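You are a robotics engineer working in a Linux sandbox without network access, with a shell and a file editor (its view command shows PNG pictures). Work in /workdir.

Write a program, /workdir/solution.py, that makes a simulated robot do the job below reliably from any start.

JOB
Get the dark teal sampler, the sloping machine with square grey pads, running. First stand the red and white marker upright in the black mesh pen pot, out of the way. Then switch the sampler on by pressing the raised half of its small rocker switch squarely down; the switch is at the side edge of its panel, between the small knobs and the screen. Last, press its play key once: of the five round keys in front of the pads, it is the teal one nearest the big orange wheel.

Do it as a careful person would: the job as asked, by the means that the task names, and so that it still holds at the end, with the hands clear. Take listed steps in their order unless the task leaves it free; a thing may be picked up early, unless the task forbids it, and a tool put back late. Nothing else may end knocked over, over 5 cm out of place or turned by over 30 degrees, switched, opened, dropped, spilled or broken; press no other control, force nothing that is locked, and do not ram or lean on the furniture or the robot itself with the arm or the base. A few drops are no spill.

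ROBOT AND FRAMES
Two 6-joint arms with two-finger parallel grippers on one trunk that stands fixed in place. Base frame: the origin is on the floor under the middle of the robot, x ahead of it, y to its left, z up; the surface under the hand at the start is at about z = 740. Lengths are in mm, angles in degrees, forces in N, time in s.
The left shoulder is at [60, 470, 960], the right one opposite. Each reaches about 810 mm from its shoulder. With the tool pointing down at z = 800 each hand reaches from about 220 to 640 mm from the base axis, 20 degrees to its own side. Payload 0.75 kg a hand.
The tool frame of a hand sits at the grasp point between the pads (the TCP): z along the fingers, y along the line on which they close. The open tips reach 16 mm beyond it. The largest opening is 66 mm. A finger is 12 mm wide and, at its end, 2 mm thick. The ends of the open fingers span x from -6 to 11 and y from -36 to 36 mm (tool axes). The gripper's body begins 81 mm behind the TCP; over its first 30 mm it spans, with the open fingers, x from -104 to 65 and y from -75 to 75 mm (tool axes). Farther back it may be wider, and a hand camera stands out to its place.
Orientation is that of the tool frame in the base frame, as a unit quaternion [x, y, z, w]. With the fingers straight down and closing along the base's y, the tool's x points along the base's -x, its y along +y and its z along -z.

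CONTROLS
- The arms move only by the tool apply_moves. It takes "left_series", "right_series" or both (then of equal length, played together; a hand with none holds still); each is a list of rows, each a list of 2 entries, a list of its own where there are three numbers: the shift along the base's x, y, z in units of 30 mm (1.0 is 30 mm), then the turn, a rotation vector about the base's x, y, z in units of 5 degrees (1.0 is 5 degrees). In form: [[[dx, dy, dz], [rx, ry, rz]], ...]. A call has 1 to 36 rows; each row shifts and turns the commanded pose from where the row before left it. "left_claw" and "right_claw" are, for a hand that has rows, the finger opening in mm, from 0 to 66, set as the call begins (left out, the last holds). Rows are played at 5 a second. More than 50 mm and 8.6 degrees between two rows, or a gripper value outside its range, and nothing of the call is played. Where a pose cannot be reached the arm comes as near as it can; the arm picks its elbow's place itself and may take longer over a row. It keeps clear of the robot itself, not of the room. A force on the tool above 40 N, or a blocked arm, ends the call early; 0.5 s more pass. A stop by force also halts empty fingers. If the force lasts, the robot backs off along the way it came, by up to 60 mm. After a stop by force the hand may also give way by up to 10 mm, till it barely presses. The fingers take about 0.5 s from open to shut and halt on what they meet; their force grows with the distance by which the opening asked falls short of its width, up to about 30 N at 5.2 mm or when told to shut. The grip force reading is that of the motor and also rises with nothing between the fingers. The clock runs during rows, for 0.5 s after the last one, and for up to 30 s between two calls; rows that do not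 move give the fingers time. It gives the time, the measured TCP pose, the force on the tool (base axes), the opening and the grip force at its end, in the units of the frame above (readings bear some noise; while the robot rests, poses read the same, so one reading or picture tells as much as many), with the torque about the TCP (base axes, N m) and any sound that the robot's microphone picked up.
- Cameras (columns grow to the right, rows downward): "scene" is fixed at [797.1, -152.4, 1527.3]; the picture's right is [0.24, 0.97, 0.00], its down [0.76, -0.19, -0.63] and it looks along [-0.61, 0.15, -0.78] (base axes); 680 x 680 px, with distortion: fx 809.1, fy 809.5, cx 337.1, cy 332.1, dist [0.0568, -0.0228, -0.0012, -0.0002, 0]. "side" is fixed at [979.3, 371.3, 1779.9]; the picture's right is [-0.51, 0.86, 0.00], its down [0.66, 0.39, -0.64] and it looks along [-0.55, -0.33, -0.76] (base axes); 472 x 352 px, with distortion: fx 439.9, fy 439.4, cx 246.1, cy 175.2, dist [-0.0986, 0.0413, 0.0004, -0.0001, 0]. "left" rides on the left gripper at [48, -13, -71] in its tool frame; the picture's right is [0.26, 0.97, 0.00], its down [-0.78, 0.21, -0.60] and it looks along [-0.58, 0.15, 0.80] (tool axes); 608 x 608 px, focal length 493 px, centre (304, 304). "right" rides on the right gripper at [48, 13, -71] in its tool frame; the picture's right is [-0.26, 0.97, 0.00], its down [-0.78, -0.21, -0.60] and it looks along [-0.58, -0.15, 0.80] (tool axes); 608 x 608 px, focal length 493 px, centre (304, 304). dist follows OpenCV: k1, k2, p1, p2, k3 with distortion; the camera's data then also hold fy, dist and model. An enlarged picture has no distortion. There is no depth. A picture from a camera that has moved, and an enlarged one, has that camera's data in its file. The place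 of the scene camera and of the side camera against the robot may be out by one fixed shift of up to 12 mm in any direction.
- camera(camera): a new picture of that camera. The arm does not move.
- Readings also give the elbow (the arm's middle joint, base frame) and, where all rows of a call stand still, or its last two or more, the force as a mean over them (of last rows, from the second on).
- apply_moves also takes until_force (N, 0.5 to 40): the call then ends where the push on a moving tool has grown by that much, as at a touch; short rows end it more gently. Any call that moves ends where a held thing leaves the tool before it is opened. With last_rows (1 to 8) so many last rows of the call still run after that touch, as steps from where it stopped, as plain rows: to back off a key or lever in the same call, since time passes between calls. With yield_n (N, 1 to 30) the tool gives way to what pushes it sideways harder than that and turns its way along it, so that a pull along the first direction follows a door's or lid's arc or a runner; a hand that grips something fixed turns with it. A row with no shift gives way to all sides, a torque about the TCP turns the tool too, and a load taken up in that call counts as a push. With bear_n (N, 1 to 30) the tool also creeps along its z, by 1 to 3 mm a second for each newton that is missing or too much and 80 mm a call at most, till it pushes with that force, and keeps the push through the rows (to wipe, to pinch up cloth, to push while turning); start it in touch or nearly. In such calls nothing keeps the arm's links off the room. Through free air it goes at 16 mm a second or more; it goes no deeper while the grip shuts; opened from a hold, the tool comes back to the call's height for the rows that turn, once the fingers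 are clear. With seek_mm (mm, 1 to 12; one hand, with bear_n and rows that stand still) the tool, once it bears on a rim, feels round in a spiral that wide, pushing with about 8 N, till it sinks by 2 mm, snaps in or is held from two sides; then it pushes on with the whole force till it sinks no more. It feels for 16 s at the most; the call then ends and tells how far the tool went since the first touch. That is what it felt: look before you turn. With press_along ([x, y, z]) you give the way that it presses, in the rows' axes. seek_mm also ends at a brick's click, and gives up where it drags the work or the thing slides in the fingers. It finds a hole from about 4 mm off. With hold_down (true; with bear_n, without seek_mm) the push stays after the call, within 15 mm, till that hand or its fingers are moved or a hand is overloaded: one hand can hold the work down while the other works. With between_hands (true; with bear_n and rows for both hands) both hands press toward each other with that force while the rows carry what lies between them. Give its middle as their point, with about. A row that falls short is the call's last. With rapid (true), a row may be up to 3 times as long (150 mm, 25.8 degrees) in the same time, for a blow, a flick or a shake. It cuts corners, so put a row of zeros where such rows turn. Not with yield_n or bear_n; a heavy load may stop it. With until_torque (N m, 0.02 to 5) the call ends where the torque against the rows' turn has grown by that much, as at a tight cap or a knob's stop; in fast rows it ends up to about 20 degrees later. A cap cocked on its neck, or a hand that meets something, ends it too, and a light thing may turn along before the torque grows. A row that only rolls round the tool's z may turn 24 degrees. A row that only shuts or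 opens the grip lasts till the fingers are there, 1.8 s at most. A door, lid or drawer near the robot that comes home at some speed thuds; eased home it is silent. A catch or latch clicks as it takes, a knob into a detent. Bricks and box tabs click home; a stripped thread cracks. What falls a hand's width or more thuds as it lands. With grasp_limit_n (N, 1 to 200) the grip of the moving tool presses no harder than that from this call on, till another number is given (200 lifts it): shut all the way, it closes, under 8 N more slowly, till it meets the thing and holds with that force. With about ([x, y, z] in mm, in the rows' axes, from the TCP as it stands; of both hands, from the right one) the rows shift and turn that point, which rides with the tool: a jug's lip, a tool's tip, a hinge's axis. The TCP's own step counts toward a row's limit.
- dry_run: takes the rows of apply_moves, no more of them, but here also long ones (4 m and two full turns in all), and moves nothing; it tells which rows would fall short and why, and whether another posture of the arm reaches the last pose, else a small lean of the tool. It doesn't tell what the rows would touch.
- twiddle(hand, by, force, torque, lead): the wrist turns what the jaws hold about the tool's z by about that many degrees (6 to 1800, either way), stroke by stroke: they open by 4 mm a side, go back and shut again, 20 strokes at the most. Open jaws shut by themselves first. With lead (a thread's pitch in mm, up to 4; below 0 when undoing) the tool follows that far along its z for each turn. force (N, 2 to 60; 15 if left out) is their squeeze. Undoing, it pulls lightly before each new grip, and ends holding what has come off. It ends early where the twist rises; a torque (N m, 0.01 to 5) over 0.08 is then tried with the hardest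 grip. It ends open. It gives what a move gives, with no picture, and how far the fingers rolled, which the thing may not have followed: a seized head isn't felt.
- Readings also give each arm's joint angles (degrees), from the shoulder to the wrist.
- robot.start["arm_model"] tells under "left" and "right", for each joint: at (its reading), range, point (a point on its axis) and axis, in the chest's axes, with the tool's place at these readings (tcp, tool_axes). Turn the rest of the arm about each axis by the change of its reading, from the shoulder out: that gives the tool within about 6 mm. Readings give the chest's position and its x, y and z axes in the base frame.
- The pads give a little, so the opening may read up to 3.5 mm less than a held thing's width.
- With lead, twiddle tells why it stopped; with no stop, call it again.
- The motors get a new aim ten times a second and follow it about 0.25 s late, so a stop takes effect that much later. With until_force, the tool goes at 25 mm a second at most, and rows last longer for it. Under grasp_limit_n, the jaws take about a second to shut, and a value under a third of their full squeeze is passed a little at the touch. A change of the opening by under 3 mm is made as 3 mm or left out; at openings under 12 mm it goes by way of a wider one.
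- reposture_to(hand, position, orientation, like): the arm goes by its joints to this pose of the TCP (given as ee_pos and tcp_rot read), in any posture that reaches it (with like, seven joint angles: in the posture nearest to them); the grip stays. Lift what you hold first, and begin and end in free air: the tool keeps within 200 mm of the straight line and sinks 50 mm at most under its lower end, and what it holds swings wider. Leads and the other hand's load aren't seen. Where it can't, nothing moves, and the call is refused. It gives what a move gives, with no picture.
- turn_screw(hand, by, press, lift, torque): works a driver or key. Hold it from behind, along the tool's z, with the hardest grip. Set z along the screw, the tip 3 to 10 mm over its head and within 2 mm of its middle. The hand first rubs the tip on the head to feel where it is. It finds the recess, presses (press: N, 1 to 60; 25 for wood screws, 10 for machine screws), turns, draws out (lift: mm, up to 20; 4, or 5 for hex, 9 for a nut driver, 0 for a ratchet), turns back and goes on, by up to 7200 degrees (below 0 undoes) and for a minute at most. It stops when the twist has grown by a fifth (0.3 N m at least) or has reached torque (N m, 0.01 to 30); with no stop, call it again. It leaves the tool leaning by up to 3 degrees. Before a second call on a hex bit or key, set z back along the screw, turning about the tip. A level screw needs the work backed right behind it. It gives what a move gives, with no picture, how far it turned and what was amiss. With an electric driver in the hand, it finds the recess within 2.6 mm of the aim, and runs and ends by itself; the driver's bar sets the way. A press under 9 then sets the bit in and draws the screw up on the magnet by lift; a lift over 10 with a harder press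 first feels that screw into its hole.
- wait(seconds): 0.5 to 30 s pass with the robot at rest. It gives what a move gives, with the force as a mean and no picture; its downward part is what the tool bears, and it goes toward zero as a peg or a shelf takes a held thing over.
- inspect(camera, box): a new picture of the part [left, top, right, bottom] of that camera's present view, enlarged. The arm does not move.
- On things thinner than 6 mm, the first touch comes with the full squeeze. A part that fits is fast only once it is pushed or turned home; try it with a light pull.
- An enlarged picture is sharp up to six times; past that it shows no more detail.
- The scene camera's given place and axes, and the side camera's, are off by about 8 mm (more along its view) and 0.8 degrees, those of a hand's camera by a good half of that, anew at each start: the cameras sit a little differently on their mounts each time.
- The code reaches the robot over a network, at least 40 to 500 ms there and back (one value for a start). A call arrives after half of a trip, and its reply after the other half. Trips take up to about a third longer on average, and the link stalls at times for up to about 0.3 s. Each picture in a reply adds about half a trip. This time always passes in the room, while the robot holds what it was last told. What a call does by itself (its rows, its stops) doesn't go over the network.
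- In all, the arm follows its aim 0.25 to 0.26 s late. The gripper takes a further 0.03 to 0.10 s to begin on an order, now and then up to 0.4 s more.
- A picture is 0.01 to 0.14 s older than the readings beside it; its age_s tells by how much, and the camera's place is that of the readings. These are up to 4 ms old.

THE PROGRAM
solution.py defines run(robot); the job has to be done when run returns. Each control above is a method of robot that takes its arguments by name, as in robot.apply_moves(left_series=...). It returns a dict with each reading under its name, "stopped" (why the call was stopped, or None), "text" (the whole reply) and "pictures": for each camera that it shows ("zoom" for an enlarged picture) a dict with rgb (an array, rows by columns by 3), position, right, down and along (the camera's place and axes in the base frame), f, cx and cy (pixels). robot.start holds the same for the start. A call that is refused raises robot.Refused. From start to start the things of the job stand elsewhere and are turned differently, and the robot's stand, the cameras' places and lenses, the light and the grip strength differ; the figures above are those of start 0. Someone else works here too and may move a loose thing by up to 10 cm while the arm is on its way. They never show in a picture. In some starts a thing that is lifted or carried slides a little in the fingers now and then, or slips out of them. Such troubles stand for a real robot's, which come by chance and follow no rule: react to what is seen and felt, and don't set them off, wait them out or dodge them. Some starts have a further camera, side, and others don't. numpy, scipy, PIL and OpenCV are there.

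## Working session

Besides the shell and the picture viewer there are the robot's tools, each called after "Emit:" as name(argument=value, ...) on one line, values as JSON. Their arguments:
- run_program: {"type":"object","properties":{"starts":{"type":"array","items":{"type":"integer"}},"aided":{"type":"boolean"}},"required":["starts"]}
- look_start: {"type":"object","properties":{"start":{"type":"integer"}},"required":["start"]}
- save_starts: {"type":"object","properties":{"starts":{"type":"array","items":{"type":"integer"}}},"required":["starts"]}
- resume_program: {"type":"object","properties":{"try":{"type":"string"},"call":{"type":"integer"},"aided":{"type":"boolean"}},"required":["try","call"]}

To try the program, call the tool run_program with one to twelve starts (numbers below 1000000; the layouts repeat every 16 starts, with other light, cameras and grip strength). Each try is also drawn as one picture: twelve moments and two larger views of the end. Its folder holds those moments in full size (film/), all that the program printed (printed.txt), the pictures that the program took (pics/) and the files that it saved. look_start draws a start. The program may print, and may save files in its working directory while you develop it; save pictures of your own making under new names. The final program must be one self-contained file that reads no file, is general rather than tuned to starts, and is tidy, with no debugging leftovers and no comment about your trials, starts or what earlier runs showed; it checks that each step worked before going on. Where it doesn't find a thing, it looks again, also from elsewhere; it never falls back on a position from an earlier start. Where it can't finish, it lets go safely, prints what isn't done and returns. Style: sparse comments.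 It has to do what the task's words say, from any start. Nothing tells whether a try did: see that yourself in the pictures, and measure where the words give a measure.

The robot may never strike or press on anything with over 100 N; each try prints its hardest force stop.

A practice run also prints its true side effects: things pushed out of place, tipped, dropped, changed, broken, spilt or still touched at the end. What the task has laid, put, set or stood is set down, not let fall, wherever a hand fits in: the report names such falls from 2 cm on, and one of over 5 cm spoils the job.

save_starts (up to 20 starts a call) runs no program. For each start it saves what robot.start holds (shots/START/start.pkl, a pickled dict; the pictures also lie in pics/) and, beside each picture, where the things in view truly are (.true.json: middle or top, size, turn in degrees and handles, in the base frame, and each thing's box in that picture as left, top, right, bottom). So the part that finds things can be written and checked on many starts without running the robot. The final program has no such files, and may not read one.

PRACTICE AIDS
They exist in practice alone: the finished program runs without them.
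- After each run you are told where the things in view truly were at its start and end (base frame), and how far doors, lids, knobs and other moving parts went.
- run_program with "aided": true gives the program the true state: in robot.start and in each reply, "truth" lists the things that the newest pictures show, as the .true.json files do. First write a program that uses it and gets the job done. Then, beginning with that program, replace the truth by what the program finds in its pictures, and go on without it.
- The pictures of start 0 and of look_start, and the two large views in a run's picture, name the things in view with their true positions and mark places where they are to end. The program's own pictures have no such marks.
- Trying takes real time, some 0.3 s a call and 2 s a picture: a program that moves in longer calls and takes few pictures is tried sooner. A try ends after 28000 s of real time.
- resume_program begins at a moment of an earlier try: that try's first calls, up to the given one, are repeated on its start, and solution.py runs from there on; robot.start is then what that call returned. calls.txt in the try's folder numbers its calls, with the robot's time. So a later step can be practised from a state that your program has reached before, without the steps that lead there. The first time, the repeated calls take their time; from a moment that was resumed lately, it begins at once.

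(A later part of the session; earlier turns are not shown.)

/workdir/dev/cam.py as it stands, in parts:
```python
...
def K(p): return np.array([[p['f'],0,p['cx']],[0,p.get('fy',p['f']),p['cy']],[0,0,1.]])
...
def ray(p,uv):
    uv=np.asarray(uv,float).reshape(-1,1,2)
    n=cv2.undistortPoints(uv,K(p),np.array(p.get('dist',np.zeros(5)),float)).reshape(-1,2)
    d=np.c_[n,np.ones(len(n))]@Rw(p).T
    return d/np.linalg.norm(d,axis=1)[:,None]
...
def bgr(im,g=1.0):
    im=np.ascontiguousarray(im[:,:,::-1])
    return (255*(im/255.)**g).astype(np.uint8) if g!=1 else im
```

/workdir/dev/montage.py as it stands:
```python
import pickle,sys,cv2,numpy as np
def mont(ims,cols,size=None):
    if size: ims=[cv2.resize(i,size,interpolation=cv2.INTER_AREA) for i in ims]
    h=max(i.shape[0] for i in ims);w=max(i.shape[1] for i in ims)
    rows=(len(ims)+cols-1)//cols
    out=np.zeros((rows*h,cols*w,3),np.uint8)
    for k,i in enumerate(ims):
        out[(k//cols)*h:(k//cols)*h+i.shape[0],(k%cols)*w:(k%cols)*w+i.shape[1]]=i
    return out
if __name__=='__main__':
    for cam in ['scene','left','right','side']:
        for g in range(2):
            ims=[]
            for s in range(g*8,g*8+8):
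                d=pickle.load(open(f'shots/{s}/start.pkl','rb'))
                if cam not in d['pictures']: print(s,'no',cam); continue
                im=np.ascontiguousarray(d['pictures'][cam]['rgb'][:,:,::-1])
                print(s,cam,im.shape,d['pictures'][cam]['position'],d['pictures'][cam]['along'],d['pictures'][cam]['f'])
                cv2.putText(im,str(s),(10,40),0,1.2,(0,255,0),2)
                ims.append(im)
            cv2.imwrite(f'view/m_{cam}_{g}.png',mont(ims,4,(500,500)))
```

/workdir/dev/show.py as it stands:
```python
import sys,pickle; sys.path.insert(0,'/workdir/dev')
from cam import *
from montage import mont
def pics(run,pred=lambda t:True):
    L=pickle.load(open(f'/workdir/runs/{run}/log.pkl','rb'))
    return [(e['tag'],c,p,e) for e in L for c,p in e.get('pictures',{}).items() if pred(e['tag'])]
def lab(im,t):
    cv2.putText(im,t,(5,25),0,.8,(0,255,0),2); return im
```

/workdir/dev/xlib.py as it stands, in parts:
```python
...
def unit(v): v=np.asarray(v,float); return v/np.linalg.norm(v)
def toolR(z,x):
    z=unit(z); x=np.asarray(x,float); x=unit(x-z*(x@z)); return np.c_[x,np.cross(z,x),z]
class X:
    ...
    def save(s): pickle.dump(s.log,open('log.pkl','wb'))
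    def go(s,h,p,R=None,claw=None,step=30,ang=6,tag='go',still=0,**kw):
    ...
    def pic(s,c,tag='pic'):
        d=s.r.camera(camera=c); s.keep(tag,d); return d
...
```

View /workdir/view/a.png

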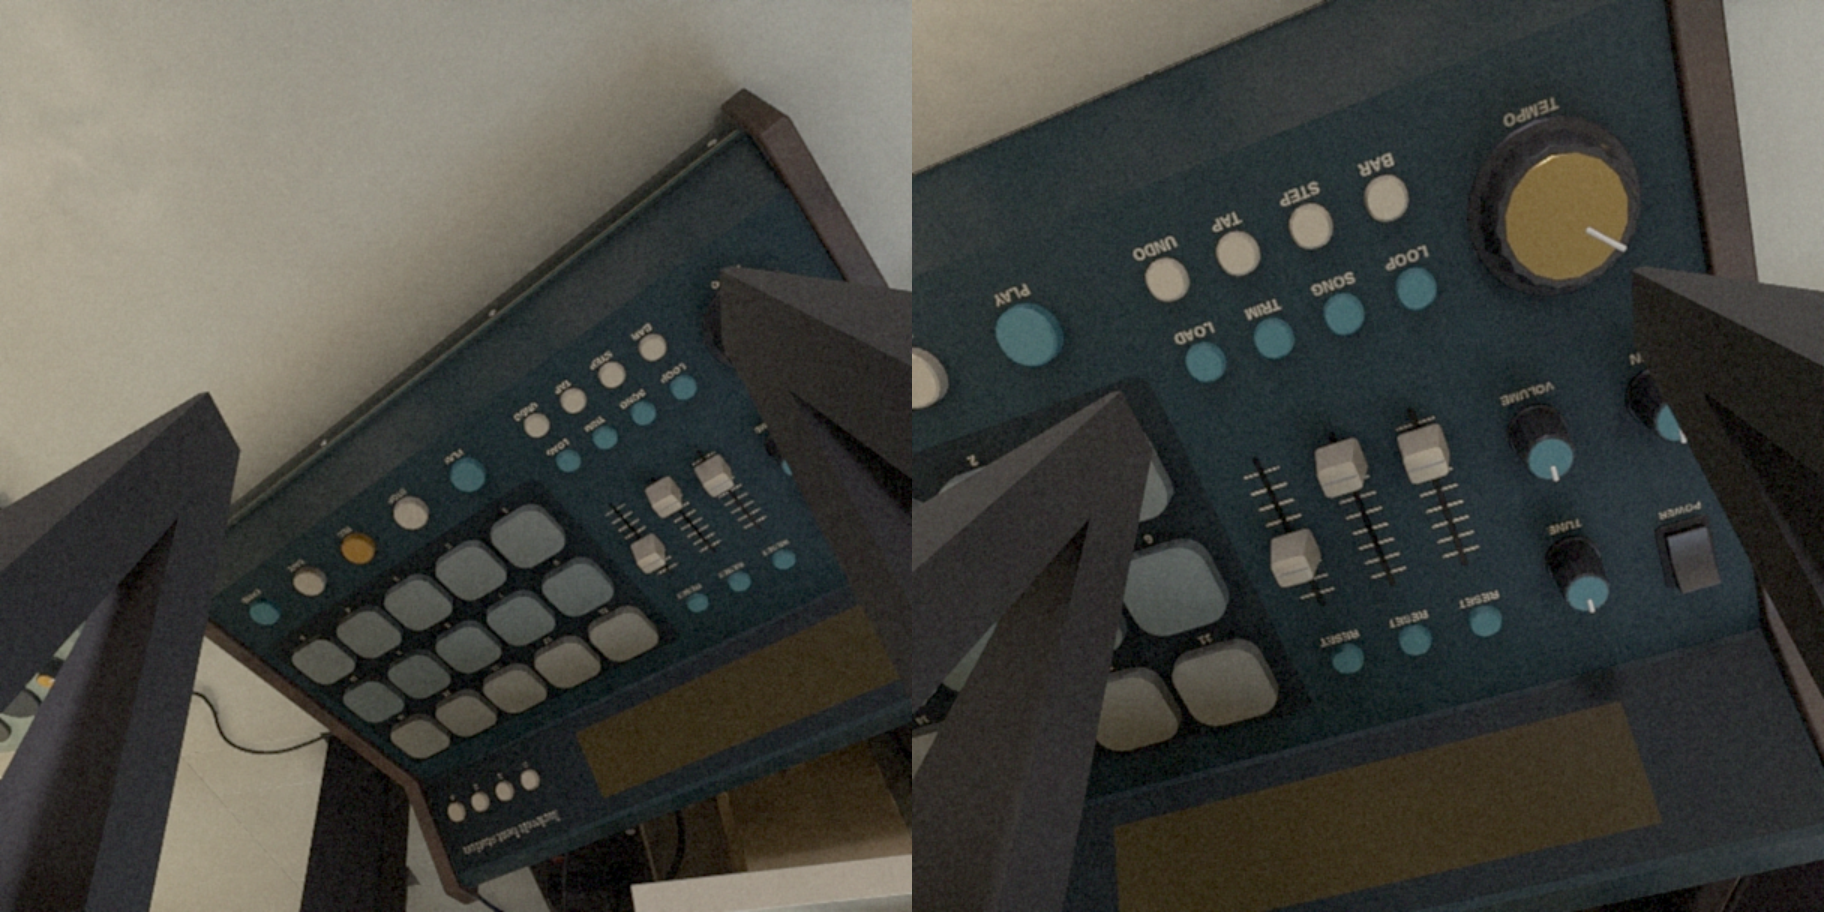

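```bash
cd /workdir; python3 - <<'E'
import sys; sys.path.insert(0,'dev')
from show import *
P={t:p for t,c,p,e in pics('004_start0')}
def pnp(p,pts):
    X=np.array([a for a,b in pts],float);U=np.array([b for a,b in pts],float)/1.5
    ok,r,t=cv2.solvePnP(X,U,K(p),None,flags=cv2.SOLVEPNP_SQPNP)
    r,t=cv2.solvePnPRefineLM(X,U,K(p),None,r,t)
    print(np.abs(cv2.projectPoints(X,r,t,K(p),None)[0][:,0]-U).max())
    return r,t
o=912
s3=[((-141,-59,2.5),(1386-o,198)),((-141,-81,2.5),(1311-o,227)),((-141,-103,2.5),(1238-o,254)),((-141,-125,2.5),(1167-o,280)),((-115,-59,2.5),(1416-o,288)),((-115,-81,2.5),(1344-o,314)),((-115,-103,2.5),(1274-o,338)),((-115,-125,2.5),(1205-o,362)),((-140,-170,3),(1028-o,335)),((5,-98,2.5),(1415-o,640)),((5,-72,2.5),(1485-o,621)),((5,-124,2.5),(1348-o,658))]
pc=[((-141,-59,2.5),(652,347)),((-141,-81,2.5),(611,374)),((-141,-103,2.5),(573,400)),((-141,-125,2.5),(537,425)),((-115,-59,2.5),(684,387)),((-115,-81,2.5),(643,413)),((-115,-103,2.5),(605,438)),((-115,-125,2.5),(568,461)),((-140,-170,3),(467,475)),((5,-98,2.5),(739,581)),((5,-72,2.5),(783,560)),((5,-124,2.5),(697,602))]
ims=[]
for n,pts in(('s3',s3),('pic',pc)):
    p=P[n];r,t=pnp(p,pts)
    s=3;us=np.arange(120,-200,-1/s);vs=np.arange(50,-390,-1/s)
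    if n=='s3': vs=np.arange(50,-170,-1/s)
    else: vs=np.arange(-50,-390,-1/s)
    U,V=np.meshgrid(us,vs,indexing='ij')
    uv=cv2.projectPoints(np.stack([U,V,U*0+2.5],-1).reshape(-1,3),r,t,K(p),None)[0].reshape(U.shape+(2,)).astype(np.float32)
    im=bgr(cv2.remap(p['rgb'],uv[...,0],uv[...,1],cv2.INTER_CUBIC),.6)
    for u in range(-200,120,20):
        y=int((120-u)*s);cv2.line(im,(0,y),(12,y),(0,255,0));cv2.putText(im,str(u),(14,y+4),0,.4,(0,255,0))
    for v in range(-380,50,20):
        x=int((vs[0]-v)*s);cv2.line(im,(x,0),(x,12),(0,255,0));cv2.putText(im,str(v),(x-14,25),0,.4,(0,255,0))
    ims.append(im)
cv2.imwrite('view/a.png',np.hstack(ims))
E
```

```text
0.49825558924936786
0.6146736440967402
```

View /workdir/view/a.png

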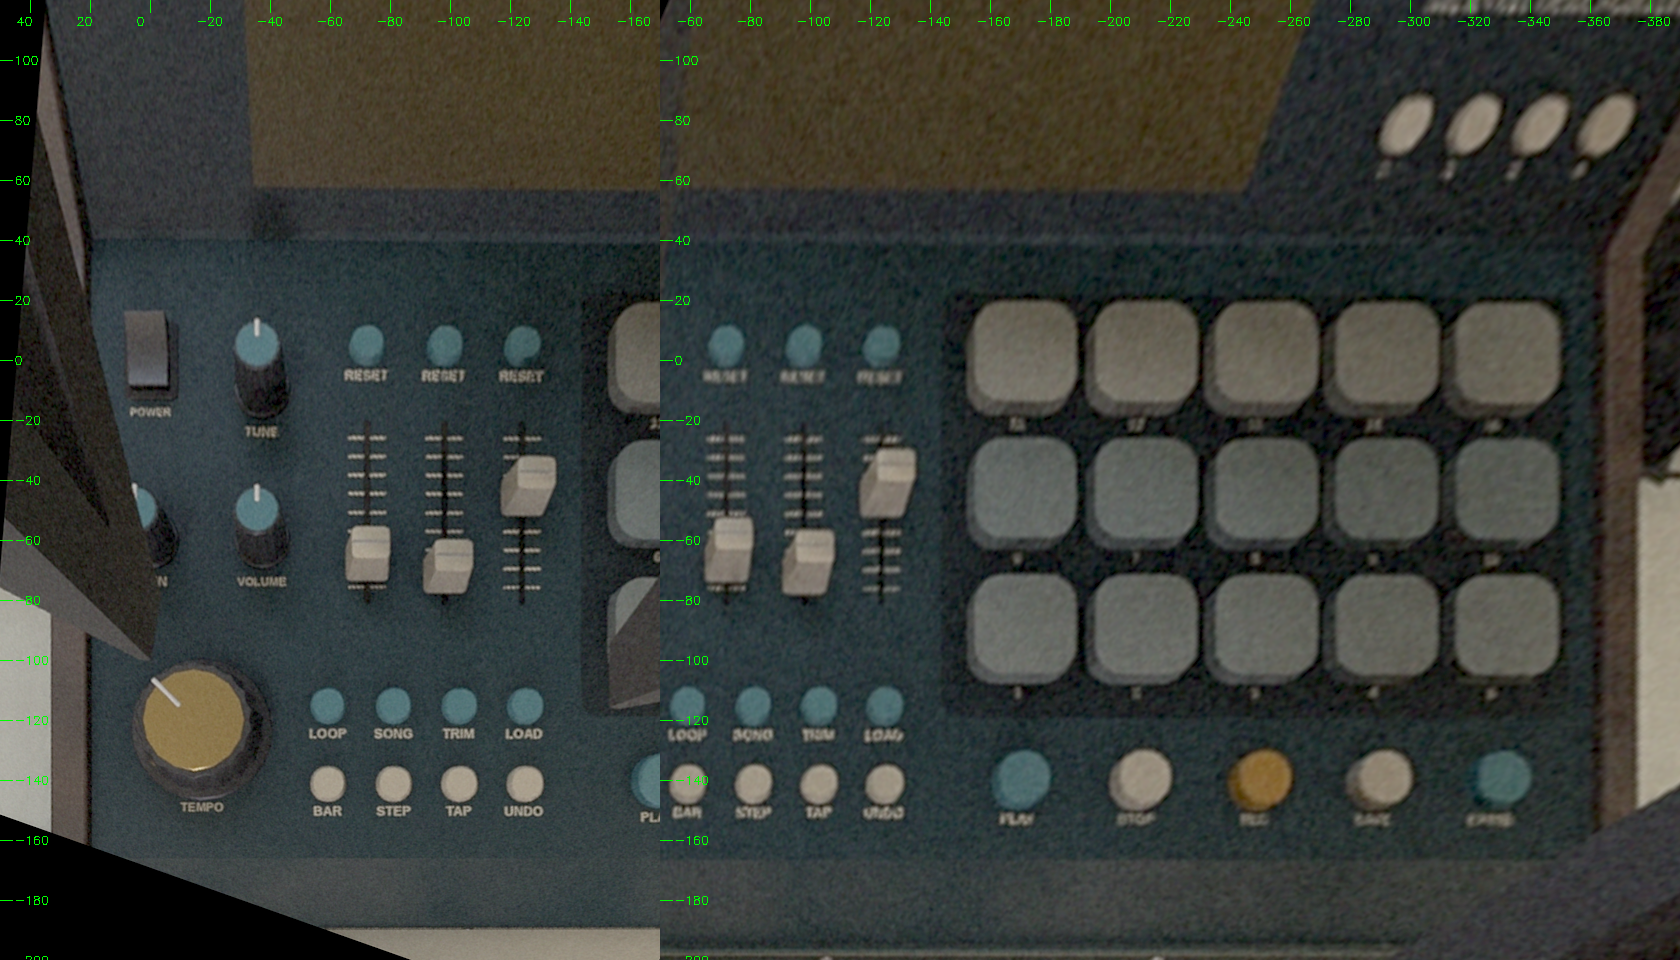

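```bash
cd /workdir; cat > dev/kin.py <<'E'
import numpy as np
from scipy.spatial.transform import Rotation as Rot
def rv(v):
    a=np.linalg.norm(v)
    if a<1e-12: return np.eye(3)
    x,y,z=v/a; S=np.array([[0,-z,y],[z,0,-x],[-y,x,0]])
    return np.eye(3)+np.sin(a)*S+(1-np.cos(a))*S@S
def lg(R): return Rot.from_matrix(R).as_rotvec()
class Kin:
    def __init__(s,start,h):
        m=start['arm_model'][h]; k=[0,1,3,4,5,6]
        s.q0=np.radians(np.array(m['at'])[k]); s.ax=np.array(m['axis'])[k]; s.ax/=np.linalg.norm(s.ax,axis=1)[:,None]
        c=np.array(start['chest position']); s.pt=np.array(m['point'])[k]+c; s.tcp=np.array(m['tcp'])+c
        s.R=Rot.from_matrix(np.array(m['tool_axes']).T).as_matrix(); s.lim=np.radians(np.array(m['range'])[k])
    def fk(s,q):
        R=np.eye(3);t=np.zeros(3);A=[];P=[]
        for a,p,d in zip(s.ax,s.pt,q-s.q0):
            A.append(R@a);P.append(R@p+t)
            r=rv(a*d); t=t+R@(p-r@p); R=R@r
        p=R@s.tcp+t; A=np.array(A);P=np.array(P)
        return p,R@s.R,np.r_[np.cross(A,p-P).T,A.T],P
    def ik(s,p,R,q):
        q=np.array(q,float)
        for i in range(60):
            a,B,J,_=s.fk(q); e=np.r_[p-a,200*lg(R@B.T)]; J=J.copy(); J[3:]*=200
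            if np.linalg.norm(e)<.02: break
            d=np.linalg.solve(J.T@J+4*np.eye(6),J.T@e); d*=min(1,.3/np.abs(d).max()); q=np.clip(q+d,s.lim[:,0],s.lim[:,1])
        return q,np.linalg.norm(e)
def jq(e,h): return np.radians(np.array(e[h+'_joint angles'])[[0,1,3,4,5,6]])
E
cat > dev/x2.py <<'E'
def run(robot):
    x=X(robot)
    T={t['name']:t for t in robot.start['truth']}
    sw=np.array(T['sampler power switch']['pivot'])
    a=np.radians(25);u=np.array([np.cos(a),np.sin(a),0]);v=np.array([-u[1],u[0],0])
    rng=np.random.default_rng(int(sw[0]+sw[1]))
    for h,s in(('right',-1),('left',1)):
        o='left' if h=='right' else 'right'
        x.go(o,[330,-s*400,1100],toolR([0,0,-1],[-1,0,0]))
        K=Kin(robot.start,h); q=jq(x.last,h); sh=np.array([60,s*470,0])
        k=0
        while k<(22 if h=='right' else 18):
            tgt=sw+u*rng.uniform(-110,-20)+v*(rng.uniform(-220,-10) if h=='right' else rng.uniform(-100,-10))
            out=unit((tgt-sh)*[1,1,0]); t=np.radians(rng.uniform(-10,45)); side=np.array([-out[1],out[0],0])
            z=unit(out*np.sin(t)-np.array([0,0,np.cos(t)])+side*rng.uniform(-.3,.3))
            R=toolR(z,-out); R=R@rv(np.array([0,0,np.radians(rng.uniform(-150,150))]))
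            look=R@np.array([-.58,.15*s,.8]); 
            if look[2]>-.55: continue
            p=tgt-look*rng.uniform(190,300)-R@np.array([48,-13*s,-71])
            if p[2]<890 or p[0]>590: continue
            if (p+R@np.array([-104,0,-81]))[0]>640: continue
            q1,e=K.ik(p,R,q)
            if e>.1 or q1[2]<np.radians(20) or abs(q1[4])<.3 or abs(q1[5])>2.9: continue
            ok=True;p0,R0=x.cmd[h];qq=q
            for f in np.linspace(0,1,15):
                qq,e=K.ik(p0+(p-p0)*f,rv(lg(R@R0.T)*f)@R0,qq)
                if e>.1 or abs(qq[4])<.25: ok=False
            if not ok: continue
            x.go(h,p,R,claw=66,still=1,tag='v'); x.pic(h,'%s%d'%(h[0],k)); q=qq; k+=1
            if k%4==0:
                x.go(h,p+[0,0,15],R,tag='v'); x.pic(h,'%s%du'%(h[0],k))
                x.go(h,p+[0,0,-5],R,tag='v'); x.pic(h,'%s%dd'%(h[0],k))
        qh=K.q0
        for f in np.linspace(0,1,5)[1:]:
            p,R,_,_=K.fk(q+(qh-q)*f); x.go(h,p+[0,0,20],R,tag='v')
    x.save()
E
cat dev/xlib.py dev/kin.py dev/x2.py > solution.py
```

```text
(no output)
```

Emit:
run_program(starts=[0,16], aided=true)

```text
start 0: the program ran to its end; ended at 215 s after 126 calls; force stops 0; side effects: none; picture: runs/005_start0/film.png
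truly, at the start (base frame, mm): marker pen middle [245.0, 64.0, 749.0], turned -83.0 degrees; pen pot top [332.0, 196.0, 744.0], turned 130.0 degrees; sampler power switch middle [568.0, 17.0, 822.0], turned to -12.0 degrees (shut -12.0, open 12.0); sampler play key middle [514.0, -196.0, 807.0], slid to -0.0 (shut 0.0, open 2.0); sampler tempo wheel middle [464.0, -50.0, 814.0], turned to 90.0 degrees (shut 0.0, open 270.0); pen pot middle [332.0, 196.0, 789.0], turned 130.0 degrees; sampler bar key middle [466.0, -96.0, 806.0], slid to -0.0 (shut 0.0, open 2.0); sampler step key middle [475.0, -116.0, 806.0], slid to -0.0 (shut 0.0, open 2.0); sampler tap key middle [485.0, -135.0, 806.0], slid to -0.0 (shut 0.0, open 2.0); sampler loop key middle [490.0, -85.0, 808.0], slid to -0.0 (shut 0.0, open 2.0); sampler song key middle [499.0, -105.0, 808.0], slid to -0.0 (shut 0.0, open 2.0); sampler undo key middle [494.0, -155.0, 806.0], slid to -0.0 (shut 0.0, open 2.0); sampler trim key middle [508.0, -125.0, 808.0], slid to -0.0 (shut 0.0, open 2.0); sampler load key middle [517.0, -144.0, 808.0], slid to -0.0 (shut 0.0, open 2.0); sampler record gain knob middle [513.0, -8.0, 823.0], turned to 135.0 degrees (shut 0.0, open 270.0); sampler volume knob middle [529.0, -42.0, 823.0], turned to 135.0 degrees (shut 0.0, open 270.0)
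truly, at the end (base frame, mm): marker pen middle [245.0, 64.0, 749.0], turned -83.0 degrees; pen pot top [332.0, 196.0, 744.0], turned 130.0 degrees; sampler power switch middle [568.0, 17.0, 822.0], turned to -12.0 degrees (shut -12.0, open 12.0); sampler play key middle [514.0, -196.0, 807.0], slid to -0.0 (shut 0.0, open 2.0); pen pot middle [332.0, 196.0, 789.0], turned 130.0 degrees; drinking glass middle [466.0, 236.0, 799.0], turned -90.0 degrees; sampler record gain knob middle [513.0, -8.0, 823.0], turned to 135.0 degrees (shut 0.0, open 270.0); sampler tempo wheel middle [464.0, -50.0, 814.0], turned to 90.0 degrees (shut 0.0, open 270.0); sampler volume knob middle [529.0, -42.0, 823.0], turned to 135.0 degrees (shut 0.0, open 270.0); sampler bar key middle [466.0, -96.0, 806.0], slid to -0.0 (shut 0.0, open 2.0); sampler loop key middle [490.0, -85.0, 808.0], slid to -0.0 (shut 0.0, open 2.0); sampler tune knob middle [574.0, -21.0, 828.0], turned to 135.0 degrees (shut 0.0, open 270.0); midi keyboard high a key middle [581.0, 169.0, 794.0], turned to -0.0 degrees (shut 0.0, open 3.0); midi keyboard high b key middle [587.0, 144.0, 794.0], turned to -0.0 degrees (shut 0.0, open 3.0); midi keyboard high g key middle [581.0, 193.0, 794.0], turned to -0.0 degrees (shut 0.0, open 3.0); midi keyboard top c key middle [596.0, 122.0, 795.0], turned to -0.0 degrees (shut 0.0, open 3.0)
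truly, parts that move: sampler power switch turns from -12 (shut) to 12 (open) degrees: -12 at the start, -12 to -12 on the way, -12 at the end; sampler play key slides from 0 (shut) to 2 (open) mm: -0 at the start, -0 to -0 on the way, -0 at the end; sampler tempo wheel turns from 0 (shut) to 270 (open) degrees: 90 at the start, 90 to 90 on the way, 90 at the end; sampler bar key slides from 0 (shut) to 2 (open) mm: -0 at the start, -0 to -0 on the way, -0 at the end; sampler step key slides from 0 (shut) to 2 (open) mm: -0 at the start, -0 to -0 on the way, -0 at the end; sampler tap key slides from 0 (shut) to 2 (open) mm: -0 at the start, -0 to -0 on the way, -0 at the end; sampler loop key slides from 0 (shut) to 2 (open) mm: -0 at the start, -0 to -0 on the way, -0 at the end; sampler song key slides from 0 (shut) to 2 (open) mm: -0 at the start, -0 to -0 on the way, -0 at the end
4 898.5] err [-6.2  1.  -2.4] [-0.1  1.1 -0.9] F [-24.5, 18.3, -3.1] J [38.3, 51.9, 0.0, 40.5, 14.7, 77.6, -46.9] 66.0 None []
v left t 177.2 cmd [413.6 -88.3 906.3] err [-4.  2. -5.] [ 1.4 -0.5  0.2] F [-12.8, 30.3, -2.4] J [64.2, 52.5, 0.0, 42.5, -24.4, 61.9, 126.2] 66.0 None []
v left t 178.5 cmd [413.6 -88.3 921.3] err [ -4.1   2.9 -10.8] [ 1.8 -0.4  0.4] F [-11.1, 25.1, -4.8] J [64.2, 52.5, 0.0, 40.7, -24.1, 64.0, 125.5] 66.0 None []
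v left t 179.8 cmd [413.6 -88.3 901.3] err [-3.9  0.2  1.9] [ 0.8 -0.8  0.4] F [2.7, -6.3, 6.1] J [64.3, 52.6, 0.0, 42.1, -24.5, 61.7, 126.6] 66.0 None []
v left t 186.6 cmd [504.8  17.8 895.9] err [-7.1 -0.6 -4.1] [ 0.1  1.9 -0.4] F [-24.6, 21.3, -3.6] J [42.7, 50.8, 0.0, 43.8, 11.1, 68.1, -69.7] 66.0 None []
v left t 189.1 cmd [450.5   6.7 893.1] err [ -6.5   3.4 -25.7] [ 1.5  2.9 -0.6] F [-3.3, 6.4, -6.8] J [51.9, 49.1, 0.0, 50.2, -5.8, 70.0, -28.4] 66.0 None []
v left t 191.3 cmd [459.2  68.5 919.3] err [ -5.7  -0.8 -21.7] [ 1.5  2.9 -0.2] F [15.9, -18.2, -1.0] J [45.4, 33.8, 0.0, 73.3, 0.8, 55.6, -57.1] 66.0 None []
v left t 194.6 cmd [480.   25.2 911.3] err [-6.7 -0.1 -4.2] [-0.1  0.5 -0.5] F [-18.2, 15.5, -2.0] J [41.3, 45.0, 0.0, 52.7, 19.4, 67.4, -17.5] 66.0 None []
v left t 196.0 cmd [480.   25.2 926.3] err [ -7.8   0.3 -11.9] [ 0.2  1.1 -0.5] F [-16.5, 12.9, -5.4] J [41.3, 45.0, 0.0, 51.2, 19.4, 69.4, -16.8] 66.0 None []
v left t 197.3 cmd [480.   25.2 906.3] err [-4.7 -0.8  1.3] [-0.5  0.3 -0.1] F [4.9, -3.1, 5.9] J [41.2, 45.1, 0.0, 52.7, 19.7, 67.0, -17.4] 66.0 None []
v left t 200.1 cmd [478.5  79.1 897.7] err [ -5.6   2.  -21.3] [ 0.8  2.9 -0.2] F [18.9, -17.1, -1.8] J [44.8, 36.8, 0.0, 72.1, -5.3, 54.9, -32.2] 66.0 None []
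v left t 204.9 cmd [569.4  41.8 927.7] err [-7.4 -0.7 -4.1] [ 1.7  1.9 -0.2] F [-23.6, 20.6, -4.4] J [42.4, 48.1, 0.0, 45.7, -7.4, 57.1, -134.9] 66.0 None []
v left t 207.6 cmd [513.1  51.8 977. ] err [ -1.2  -0.5 -24.4] [ 2.1  3.1 -0.7] F [23.8, -22.6, 2.9] J [44.1, 42.8, 0.0, 47.2, -4.3, 70.0, -89.9] 66.0 None []
v left t 210.0 cmd [ 453.4   69.4 1006.4] err [ -0.3  -1.9 -19.7] [ 1.1  2.3 -0.6] F [17.8, -17.6, 3.3] J [46.5, 34.0, 0.0, 54.9, -2.5, 78.0, -42.8] 66.0 None []
v left t 212.4 cmd [ 391.9   94.7 1035.7] err [  0.7  -2.7 -14.5] [ 0.6  1.1 -0.3] F [16.1, -18.0, 4.7] J [49.2, 25.3, 0.0, 62.0, -1.3, 86.5, 4.5] 66.0 None []
v left t 214.8 cmd [ 330.5  127.4 1064.4] err [ 0.5 -4.6 -9.7] [ 0.7  0.  -0.4] F [14.4, -17.5, 6.6] J [52.3, 17.4, 0.0, 67.6, -0.5, 96.4, 51.7] 66.0 None []

start 16: the program ran to its end; ended at 188 s after 126 calls; force stops 0; side effects: none; picture: runs/005_start16/film.png
truly, at the start (base frame, mm): marker pen middle [245.0, 64.0, 749.0], turned -83.0 degrees; pen pot top [332.0, 196.0, 744.0], turned 130.0 degrees; sampler power switch middle [568.0, 17.0, 822.0], turned to -12.0 degrees (shut -12.0, open 12.0); sampler play key middle [514.0, -196.0, 807.0], slid to -0.0 (shut 0.0, open 2.0); pen pot middle [332.0, 196.0, 789.0], turned 130.0 degrees; drinking glass middle [466.0, 236.0, 799.0], turned -90.0 degrees; computer mouse scroll wheel middle [342.0, 370.0, 767.0], turned to -0.0 degrees (shut 0.0, open 360.0); sampler tempo wheel middle [464.0, -50.0, 814.0], turned to 90.0 degrees (shut 0.0, open 270.0); sampler bar key middle [466.0, -96.0, 806.0], slid to -0.0 (shut 0.0, open 2.0); midi keyboard high g key middle [581.0, 193.0, 794.0], turned to -0.0 degrees (shut 0.0, open 3.0); midi keyboard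 high d key middle [576.0, 263.0, 794.0], turned to -0.0 degrees (shut 0.0, open 3.0); computer mouse middle [315.0, 369.0, 761.0], turned -92.0 degrees; sampler step key middle [475.0, -116.0, 806.0], slid to -0.0 (shut 0.0, open 2.0); midi keyboard high a key middle [581.0, 169.0, 794.0], turned to -0.0 degrees (shut 0.0, open 3.0); midi keyboard high f key middle [587.0, 218.0, 794.0], turned to -0.0 degrees (shut 0.0, open 3.0); midi keyboard high e key middle [588.0, 238.0, 794.0], turned to -0.0 degrees (shut 0.0, open 3.0)
truly, at the end (base frame, mm): marker pen middle [245.0, 64.0, 749.0], turned -83.0 degrees; pen pot top [332.0, 196.0, 744.0], turned 130.0 degrees; sampler power switch middle [568.0, 17.0, 822.0], turned to -12.0 degrees (shut -12.0, open 12.0); sampler play key middle [514.0, -196.0, 807.0], slid to -0.0 (shut 0.0, open 2.0); pen pot middle [332.0, 196.0, 789.0], turned 130.0 degrees; drinking glass middle [466.0, 236.0, 799.0], turned -90.0 degrees; computer mouse scroll wheel middle [342.0, 370.0, 767.0], turned to -0.0 degrees (shut 0.0, open 360.0); midi keyboard high g key middle [581.0, 193.0, 794.0], turned to -0.0 degrees (shut 0.0, open 3.0); midi keyboard high a key middle [581.0, 169.0, 794.0], turned to -0.0 degrees (shut 0.0, open 3.0); midi keyboard high d key middle [576.0, 263.0, 794.0], turned to -0.0 degrees (shut 0.0, open 3.0); midi keyboard high f key middle [587.0, 218.0, 794.0], turned to -0.0 degrees (shut 0.0, open 3.0); midi keyboard high e key middle [588.0, 238.0, 794.0], turned to -0.0 degrees (shut 0.0, open 3.0); computer mouse middle [315.0, 369.0, 761.0], turned -92.0 degrees; midi keyboard high b key middle [587.0, 144.0, 794.0], turned to -0.0 degrees (shut 0.0, open 3.0); sampler record gain knob middle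 [513.0, -9.0, 823.0], turned to 135.0 degrees (shut 0.0, open 270.0); midi keyboard high c key middle [588.0, 288.0, 794.0], turned to -0.0 degrees (shut 0.0, open 3.0)
truly, parts that move: sampler power switch turns from -12 (shut) to 12 (open) degrees: -12 at the start, -12 to -12 on the way, -12 at the end; sampler play key slides from 0 (shut) to 2 (open) mm: -0 at the start, -0 to -0 on the way, -0 at the end; computer mouse scroll wheel turns from 0 (shut) to 360 (open) degrees: -0 at the start, -0 to -0 on the way, -0 at the end; sampler tempo wheel turns from 0 (shut) to 270 (open) degrees: 90 at the start, 90 to 90 on the way, 90 at the end; sampler bar key slides from 0 (shut) to 2 (open) mm: -0 at the start, -0 to -0 on the way, -0 at the end; midi keyboard high g key turns from 0 (shut) to 3 (open) degrees: -0 at the start, -0 to -0 on the way, -0 at the end; midi keyboard high d key turns from 0 (shut) to 3 (open) degrees: -0 at the start, -0 to -0 on the way, -0 at the end; sampler step key slides from 0 (shut) to 2 (open) mm: -0 at the start, -0 to -0 on the way, -0 at the end
 [407.6  18.6 957.1] err [-3.9  0.2 -2.3] [-0.1  0.8 -0.7] F [-0.6, -0.5, 3.1] J [54.8, 53.8, 0.0, 23.7, -6.2, 103.4, -11.7] 66.0 None []
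v left t 156.4 cmd [512.5  53.4 898.5] err [-6.7  1.8 -3.1] [ 0.   1.3 -0.1] F [-20.0, 15.9, -0.9] J [38.3, 51.7, 0.0, 40.9, 14.6, 77.5, -46.1] 66.0 None []
v left t 157.4 cmd [512.5  53.4 913.5] err [-6.2  0.9 -5.6] [-0.1  1.3 -0.3] F [-22.6, 17.3, -4.8] J [38.3, 51.9, 0.0, 38.2, 14.6, 79.8, -45.7] 66.0 None []
v left t 158.4 cmd [512.5  53.4 893.5] err [-3.7 -0.6  1.7] [-0.3  0.8 -0.4] F [4.4, -4.2, 5.4] J [38.3, 52.4, 0.0, 39.6, 14.6, 77.4, -46.3] 66.0 None []
v left t 164.0 cmd [413.6 -88.3 906.3] err [-3.6  1.7 -4.8] [ 1.3 -0.1  0.2] F [-12.6, 27.6, -1.5] J [64.1, 52.9, 0.0, 41.6, -23.9, 62.5, 125.8] 66.0 None []
v left t 170.4 cmd [504.8  17.8 895.9] err [-6.1 -1.  -4.5] [ 0.3  1.7 -0.7] F [-24.4, 21.5, -3.2] J [42.7, 51.2, 0.0, 43.2, 11.0, 68.4, -70.0] 66.0 None []
v left t 172.7 cmd [450.5   6.7 893.1] err [ -3.9   1.4 -25.5] [ 1.2  2.4 -0.5] F [13.8, -16.9, -5.0] J [51.9, 49.5, 0.0, 49.6, -5.9, 69.7, -28.2] 66.0 None []
v left t 174.5 cmd [459.2  68.5 919.3] err [ -4.6  -1.  -20.1] [ 1.5  2.7 -0.6] F [17.4, -18.0, -0.1] J [45.3, 33.8, 0.0, 72.9, 0.8, 55.8, -57.4] 66.0 None []
v left t 175.4 cmd [459.2  68.5 934.3] err [ -6.7   1.2 -25.3] [ 1.8  3.2 -0.6] F [-3.0, 0.7, -8.0] J [45.3, 32.9, 0.0, 72.5, 0.8, 57.6, -57.5] 66.0 None []
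v left t 176.5 cmd [459.2  68.5 914.3] err [-3.8 -1.7 -8.9] [ 0.7  1.9 -0.7] F [8.8, -10.7, 2.3] J [45.3, 32.9, 0.0, 73.5, 0.8, 54.9, -57.6] 66.0 None []
v left t 179.4 cmd [480.   25.2 911.3] err [-5.9 -0.2 -2.9] [-0.3  0.7 -0.3] F [-4.0, 4.0, 1.7] J [41.2, 45.1, 0.0, 52.4, 19.6, 67.7, -17.4] 66.0 None []
v left t 182.2 cmd [478.5  79.1 897.7] err [ -5.1   1.1 -20.9] [ 1.1  2.5 -0.1] F [16.5, -17.9, -1.9] J [45.0, 36.8, 0.0, 72.0, -5.8, 54.9, -31.8] 66.0 None []
v left t 183.7 cmd [456.4 111.  957.3] err [ -3.   -2.8 -18.8] [ 0.7  1.8 -1. ] F [12.7, -12.5, -2.5] J [44.0, 29.2, 0.0, 72.3, -4.2, 66.4, -14.7] 66.0 None []
v left t 185.1 cmd [429.1 143.9 995.4] err [ -0.3  -3.8 -14.8] [ 0.4  1.1 -0.6] F [13.0, -13.8, 0.2] J [43.0, 22.5, 0.0, 74.5, -3.0, 75.2, 4.0] 66.0 None []
v left t 186.6 cmd [ 397.2  177.5 1031.6] err [  1.6  -4.5 -10.6] [ 0.5  0.8 -0.7] F [14.9, -14.2, 3.6] J [42.0, 15.8, 0.0, 76.5, -1.6, 84.4, 22.1] 66.0 None []
v left t 188.0 cmd [ 361.3  211.7 1065.7] err [ 2.1 -6.5 -7.6] [ 0.5  0.5 -0.6] F [13.7, -13.0, 4.8] J [41.2, 9.4, 0.0, 78.4, -0.1, 93.6, 40.4] 66.0 None []
```

```bash
cd /workdir; cat > dev/panel.py <<'E'
import numpy as np, cv2
from scipy.spatial import cKDTree
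from kin import rv,lg
import cam as C
# u, v, half size, corner radius, foot z, top z, kind
def features(P=None):
    P=P or {}
    g=lambda k,d:P.get(k,d)
    F=[]
    for v in(-59,-81,-103,-125):
        F.append((g('wu',-141),v+g('wv',0),g('wr',5.6),g('wr',5.6),g('wb',0),g('wt',3.5),0))
        F.append((g('tu',-115),v+g('tv',0),g('tr',5.6),g('tr',5.6),g('tb',0),g('tt',3.5),1))
    for v in(-72,-98,-124): F.append((g('ru',5),v+g('rv',0),g('rr',5.6),g('rr',5.6),g('rb',0),g('rt',3.5),1))
    for i,v in enumerate(range(-170,-331,-40)):
        F.append((g('ku',-140),v+g('kv',0),g('kr',9),g('kr',9),g('kb',0),g('kt',5.5),(1,0,2,0,1)[i]))
        for j,u in enumerate((0,-45,-90)): F.append((u+g('pu%d'%j,0),v+g('pv',0),g('ph',17),g('pr',9),g('pb',1),g('pt',7),0))
    for u,v in((-60,0),(-60,-37),(-10,-37)): F.append((u+g('nu',0),v+g('nv',0),g('nr',7),g('nr',7),g('nt',21),g('nt',21),1))
    F.append((g('ou',-123),g('ov',-17),g('or',16.5),g('or',16.5),g('ot',16),g('ot',16),2))
    return np.array(F,float)
F=features()
def gray(p): return np.log(cv2.GaussianBlur(p['rgb'].astype(np.float32)@np.float32([.25,.5,.25]),(0,0),1.0)+8)
def blobs(p,z=812):
    g=cv2.GaussianBlur(gray(p),(0,0),.8); found=[]
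    for lev in np.arange(np.percentile(g,5),g.max(),.07):
        cs,_=cv2.findContours((g>lev).astype(np.uint8),cv2.RETR_LIST,cv2.CHAIN_APPROX_NONE)
        for c in cs:
            if not 12<=len(c)<=700 or cv2.contourArea(c,True)>-14: continue
            m=cv2.moments(c); a=m['m00']
            if a<.9*4*np.pi*np.sqrt(max(m['mu20']*m['mu02']-m['mu11']**2,0))/a or a<.88*cv2.contourArea(cv2.convexHull(c)): continue
            if c.min()<1 or (c[:,0].max(0)>=np.array(g.shape[::-1])-1).any(): continue
            found.append((m['m10']/a,m['m01']/a,np.sqrt(a/np.pi)+.5))
    if not found: return np.zeros((0,3))
    B=np.array(found); out=[]; left=np.ones(len(B),bool)
    for i in range(len(B)-1,-1,-1):
        if left[i]:
            near=left&(np.hypot(*(B[:,:2]-B[i,:2]).T)<.6*B[:,2])&(B[:,2]<2.2*B[i,2]+2)
            left&=~near
            if near.sum()>=3: out.append(np.median(B[near],0))
    return np.array(out).reshape(-1,3)
def match(p,z=812,F=F):
    B=blobs(p)
    if len(B)<6: return None
    d=C.ray(p,B[:,:2]); o=np.array(p['position']); t=(z-o[2])/np.minimum(d[:,2],-1e-3)
    X=o+d*t[:,None]; cosv=d@np.array(p['along'])
    r=B[:,2]*t/p['f']*cosv**1.5/np.sqrt(np.abs(d[:,2]))
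    ok=(d[:,2]<-.2)&(r>3.5)&(r<30); B,X,r=B[ok],X[ok],r[ok]
    if len(B)<6: return None
    fr=F[:,2]*np.where(F[:,3]<F[:,2],1.1,1)
    fit=np.abs(np.log(r[:,None]/fr/1.08))<.33
    b=X[:,0]+1j*X[:,1]; f=F[:,0]+1j*F[:,1]
    I,J=np.nonzero(np.triu((np.abs(b[:,None]-b)>30)&(np.abs(b[:,None]-b)<110)))
    A,Bq=np.nonzero((np.abs(f[:,None]-f)>30)&(np.abs(f[:,None]-f)<100))
    s=(b[J]-b[I])[:,None]/(f[Bq]-f[A])
    m,n=np.nonzero(fit[I][:,A]&fit[J][:,Bq]&(np.abs(np.log(np.abs(s)))<.2))
    if not len(m): return None
    s=s[m,n]; mid=(f[A]+f[Bq])[n]/2; off=(b[I]+b[J])[m]/2-s*mid
    pred=s[:,None]*f+off[:,None]
    dist,idx=cKDTree(X[:,:2]).query(np.stack([pred.real,pred.imag],-1))
    good=fit[idx,np.arange(len(F))]*np.clip(1-(dist/(5+.07*np.abs(f-mid[:,None])))**2,0,1)
    Km=C.K(p); dist=np.array(p.get('dist',np.zeros(5)),float); P3=np.c_[F[:,:2],F[:,4:6].mean(1)]
    Rw=C.Rw(p); best=None; seen=[]
    for h in np.argsort(-good.sum(1))[:300]:
        if any(abs(off[h]-off[k])<20 and abs(s[h]-s[k])<.15 for k in seen): continue
        seen.append(h)
        if len(seen)>12: break
        Rp=rv(np.array([0,0,np.angle(s[h])]))@rv(np.array([0,-.1,0])); c=np.r_[(s[h]*mid[h]+off[h]).real,(s[h]*mid[h]+off[h]).imag,z]
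        c=o+(c-o)/abs(s[h]); R=Rw.T@Rp; tv=Rw.T@(c-o)-R@np.array([mid[h].real,mid[h].imag,3]); rvec=lg(R)
        use=good[h]>.2; ix=idx[h]
        for tol in(7,5,4,3,2.5):
            if use.sum()<5: break
            _,rvec,tv=cv2.solvePnP(P3[use],B[ix[use],:2].copy(),Km,dist,rvec.reshape(3,1).copy(),tv.reshape(3,1).copy(),True)
            uv=cv2.projectPoints(P3,rvec,tv,Km,dist)[0][:,0]; depth=(P3@rv(rvec.ravel()).T+tv.ravel())[:,2]
            e,ix=cKDTree(B[:,:2]).query(uv); use=(e*depth/p['f']<tol)&fit[ix,np.arange(len(F))]&(depth>0)
        R=rv(rvec.ravel())
        if use.sum()>=6 and np.linalg.norm(lg(Rw@R@Rp.T))<.3 and (best is None or use.sum()>best[0]): best=(use.sum(),R,tv.ravel())
    return best
TH=np.arange(24)*np.pi/12+.13
def outline(F,eye):
    n=np.c_[np.cos(TH),np.sin(TH)]
    xy=F[:,None,:2]+(F[:,2]-F[:,3])[:,None,None]*np.sign(n)+F[:,3,None,None]*n
    facing=((eye[:2]-xy)*n).sum(-1)>0
    z=np.where(facing,F[:,4,None],F[:,5,None])
    return np.concatenate([xy,z[...,None]],-1),np.broadcast_to(np.c_[n,0*TH],xy.shape[:2]+(3,)),facing
def edges(p,g,R,t,reach,F=F):
    P,N,facing=outline(F,-R.T@t); P=P.reshape(-1,3);N=N.reshape(-1,3)
    def pr(X):
        c=X@R.T+t; return c[:,:2]/np.maximum(c[:,2:],1)*p['f']+[p['cx'],p['cy']]
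    uv=pr(P); tan=pr(P+np.cross([0,0,1],N)*.1)-uv; tan/=np.linalg.norm(tan,axis=1)[:,None]+1e-12
    n=np.c_[tan[:,1],-tan[:,0]]; n*=np.sign((n*(pr(P+N*.1)-uv)).sum(1))[:,None]
    depth=(P@R.T+t)[:,2]; w=np.clip(reach*p['f']/np.maximum(depth,1),2.5,30)
    s=np.linspace(-1,1,31)[None]*w[:,None]
    def samp(ds):
        v=0
        for k in(-1,0,1):
            q=(uv[:,None]+(s+ds)[...,None]*n[:,None]+k*tan[:,None]*1.5).astype(np.float32)
            v=v+cv2.remap(g,q[...,0],q[...,1],cv2.INTER_LINEAR,borderMode=cv2.BORDER_REPLICATE)
        return v/3
    D=samp(-1.2)-samp(1.2); i=D[:,1:-1].argmax(1)+1; k=np.arange(len(i))
    a,b,c=D[k,i-1],D[k,i],D[k,i+1]
    off=s[k,i]+np.clip(.5*(a-c)/np.minimum(a-2*b+c,-1e-6),-1,1)*w/15
    ok=(b>=a)&(b>=c)&(b>.12)&(uv>5).all(1)&(uv<np.array(g.shape[::-1])-5).all(1)&(depth>30)
    ok=ok.reshape(len(F),-1); ok&=ok.mean(1,keepdims=True)>.45; ok=ok.ravel()
    return np.nonzero(ok)[0],(uv+off[:,None]*n)[ok],n[ok],P[ok]
def refine(p,R,t,F=F,reaches=(2.5,1.8,1.2,1.2)):
    g=gray(p)
    for reach in reaches:
        idx,uv,n,P=edges(p,g,R,t,reach,F)
        if len(idx)<40: return None
        for it in range(4):
            c=P@R.T+t; r=((c[:,:2]/c[:,2:]*p['f']+[p['cx'],p['cy']]-uv)*n).sum(1)
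            dc=np.c_[n,-(n*c[:,:2]).sum(1)/c[:,2]]*p['f']/c[:,2:]
            J=np.c_[np.cross(c,dc),dc]; w=1/(1+(r/(.3*reach*p['f']/c[:,2]))**2)
            d=-np.linalg.solve(J.T@(J*w[:,None])+1e-6*np.eye(6),J.T@(w*r)); R=rv(d[:3])@R; t=rv(d[:3])@t+d[3:]
    return R,t,idx,uv,n,np.median(np.abs(r))
E
cat > dev/t1.py <<'E'
import sys,time; sys.path.insert(0,'/workdir/dev')
from show import *
from panel import *
out=[]
for run in('004_start0','005_start0','005_start16'):
    for tag,c,p,e in pics(run):
        if c not in('left','right'): continue
        t0=time.time(); m=match(p)
        r=m and refine(p,m[1],m[2])
        print(tag,m and m[0],r and (len(r[2]),round(r[5],2)),'%.2f'%(time.time()-t0),end=' | ')
        if r: out.append((run,tag,c,p,{k:v for k,v in e.items() if k!='pictures'},r))
pickle.dump(out,open('/tmp/fits.pkl','wb'))
E
python3 dev/t1.py 2>&1 | sed 's/np.float64//g'
```

```text
start 33 (755, (0.39)) 0.13 | start None None 0.03 | pic 31 (691, (0.36)) 0.11 | claw40 24 (539, (0.37)) 0.10 | claw20 16 (415, (0.37)) 0.08 | claw0 7 (168, (0.3)) 0.06 | s0 9 (231, (0.36)) 0.07 | s1 23 (584, (0.6)) 0.11 | s2 None None 0.03 | s3 18 (431, (0.55)) 0.09 | s4 None None 0.03 | s5 None None 0.03 | s6 8 (175, (0.46)) 0.06 | s7 19 (445, (0.85)) 0.09 | s8 None None 0.02 | s9 10 (290, (0.45)) 0.07 | s10 7 (179, (0.31)) 0.05 | start 33 (755, (0.39)) 0.12 | start None None 0.03 | r0 28 (592, (0.36)) 0.10 | r1 25 (607, (0.57)) 0.10 | r2 25 (553, (0.54)) 0.09 | r3 23 (488, (0.62)) 0.08 | r4u 23 (513, (0.61)) 0.08 | r4d 24 (529, (0.61)) 0.09 | r4 17 (377, (0.85)) 0.10 | r5 22 (566, (0.68)) 0.12 | r6 15 (320, (0.39)) 0.08 | r7 9 (244, (0.59)) 0.08 | r8u 9 (245, (0.56)) 0.08 | r8d 8 (236, (0.59)) 0.08 | r8 14 (342, (0.47)) 0.08 | r9 24 (581, (0.53)) 0.10 | r10 21 (534, (0.82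)) 0.11 | r11 14 (332, (0.44)) 0.08 | r12u 13 (333, (0.41)) 0.08 | r12d 14 (330, (0.43)) 0.08 | r12 19 (487, (0.77)) 0.10 | r13 16 (424, (0.34)) 0.08 | r14 17 (342, (0.5)) 0.08 | r15 16 (370, (0.47)) 0.10 | r16u 17 (371, (0.44)) 0.10 | r16d 16 (380, (0.54)) 0.10 | r16 13 (302, (0.38)) 0.09 | r17 28 (556, (0.51)) 0.09 | r18 21 (475, (0.55)) 0.10 | r19 26 (600, (0.4)) 0.09 | r20u 28 (635, (0.47)) 0.10 | r20d 26 (588, (0.45)) 0.09 | r20 13 (287, (0.27)) 0.07 | r21 25 (569, (0.63)) 0.10 | l0 27 (589, (0.44)) 0.10 | l1 20 (498, (0.68)) 0.10 | l2 22 (559, (0.56)) 0.09 | l3 13 (212, (0.44)) 0.07 | l4u 20 (467, (0.58)) 0.07 | l4d 20 (471, (0.65)) 0.08 | l4 29 (716, (0.59)) 0.09 | l5 28 (694, (0.55)) 0.10 | l6 18 (417, (0.57)) 0.09 | l7 19 (423, (0.42)) 0.08 | l8u 16 (448, (0.47)) 0.08 | l8d 17 (430, (0.4)) 0.08 | l8 33 (717, (0.51)) 0.10 | l9 21 (538, (0.52)) 0.09 | l10 24 (680, (0.6)) 0.09 | l11 14 (319, (0.37)) 0.07 | l12u 14 (339, (0.32)) 0.08 | l12d 14 (322, (0.33)) 0.07 | l12 15 (434, (0.62)) 0.08 | l13 27 (597, (0.61)) 0.08 | l14 13 (444, (0.52)) 0.08 | l15 33 (718, (0.63)) 0.10 | l16u 33 (718, (0.62)) 0.11 | l16d 31 (712, (0.63)) 0.10 | l16 19 (668, (0.65)) 0.08 | l17 11 (235, (0.54)) 0.06 | start 35 (810, (0.38)) 0.11 | start None None 0.04 | r0 26 (565, (0.39)) 0.09 | r1 25 (619, (0.57)) 0.10 | r2 25 (568, (0.61)) 0.09 | r3 23 (461, (0.66)) 0.07 | r4u 23 (469, (0.64)) 0.07 | r4d 24 (491, (0.65)) 0.08 | r4 18 (374, (0.9)) 0.09 | r5 23 (584, (0.65)) 0.11 | r6 14 (324, (0.38)) 0.07 | r7 9 (243, (0.49)) 0.06 | r8u 9 (237, (0.52)) 0.06 | r8d 9 (224, (0.56)) 0.06 | r8 14 (352, (0.49)) 0.07 | r9 24 (560, (0.72)) 0.09 | r10 22 (496, (0.92)) 0.11 | r11 13 (316, (0.36)) 0.07 | r12u 13 (307, (0.39)) 0.07 | r12d 13 (299, (0.37)) 0.07 | r12 20 (457, (0.67)) 0.09 | r13 16 (390, (0.4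)) 0.07 | r14 17 (292, (0.44)) 0.08 | r15 17 (341, (0.5)) 0.08 | r16u 17 (371, (0.53)) 0.08 | r16d 17 (323, (0.49)) 0.08 | r16 14 (312, (0.39)) 0.08 | r17 25 (495, (0.48)) 0.09 | r18 24 (491, (0.51)) 0.10 | r19 27 (615, (0.53)) 0.09 | r20u 29 (644, (0.49)) 0.10 | r20d 26 (596, (0.5)) 0.09 | r20 12 (266, (0.29)) 0.06 | r21 26 (538, (0.61)) 0.11 | l0 21 (504, (0.4)) 0.10 | l1 21 (515, (0.54)) 0.10 | l2 21 (531, (0.52)) 0.09 | l3 20 (430, (0.47)) 0.07 | l4u 21 (458, (0.51)) 0.07 | l4d 19 (483, (0.52)) 0.08 | l4 31 (715, (0.54)) 0.09 | l5 27 (674, (0.53)) 0.10 | l6 19 (378, (0.49)) 0.09 | l7 19 (415, (0.4)) 0.08 | l8u 18 (420, (0.41)) 0.08 | l8d 18 (418, (0.39)) 0.08 | l8 28 (647, (0.43)) 0.10 | l9 21 (488, (0.47)) 0.09 | l10 35 (764, (0.42)) 0.11 | l11 22 (655, (0.58)) 0.08 | l12u 26 (660, (0.59)) 0.10 | l12d 24 (647, (0.57)) 0.09 | l12 13 (356, (0.37)) 0.07 | l13 15 (463, (0.5)) 0.07 | l14 29 (586, (0.51)) 0.10 | l15 17 (435, (0.43)) 0.08 | l16u 19 (430, (0.37)) 0.08 | l16d 20 (437, (0.41)) 0.07 | l16 33 (705, (0.55)) 0.11 | l17 19 (661, (0.6)) 0.07 | 
```

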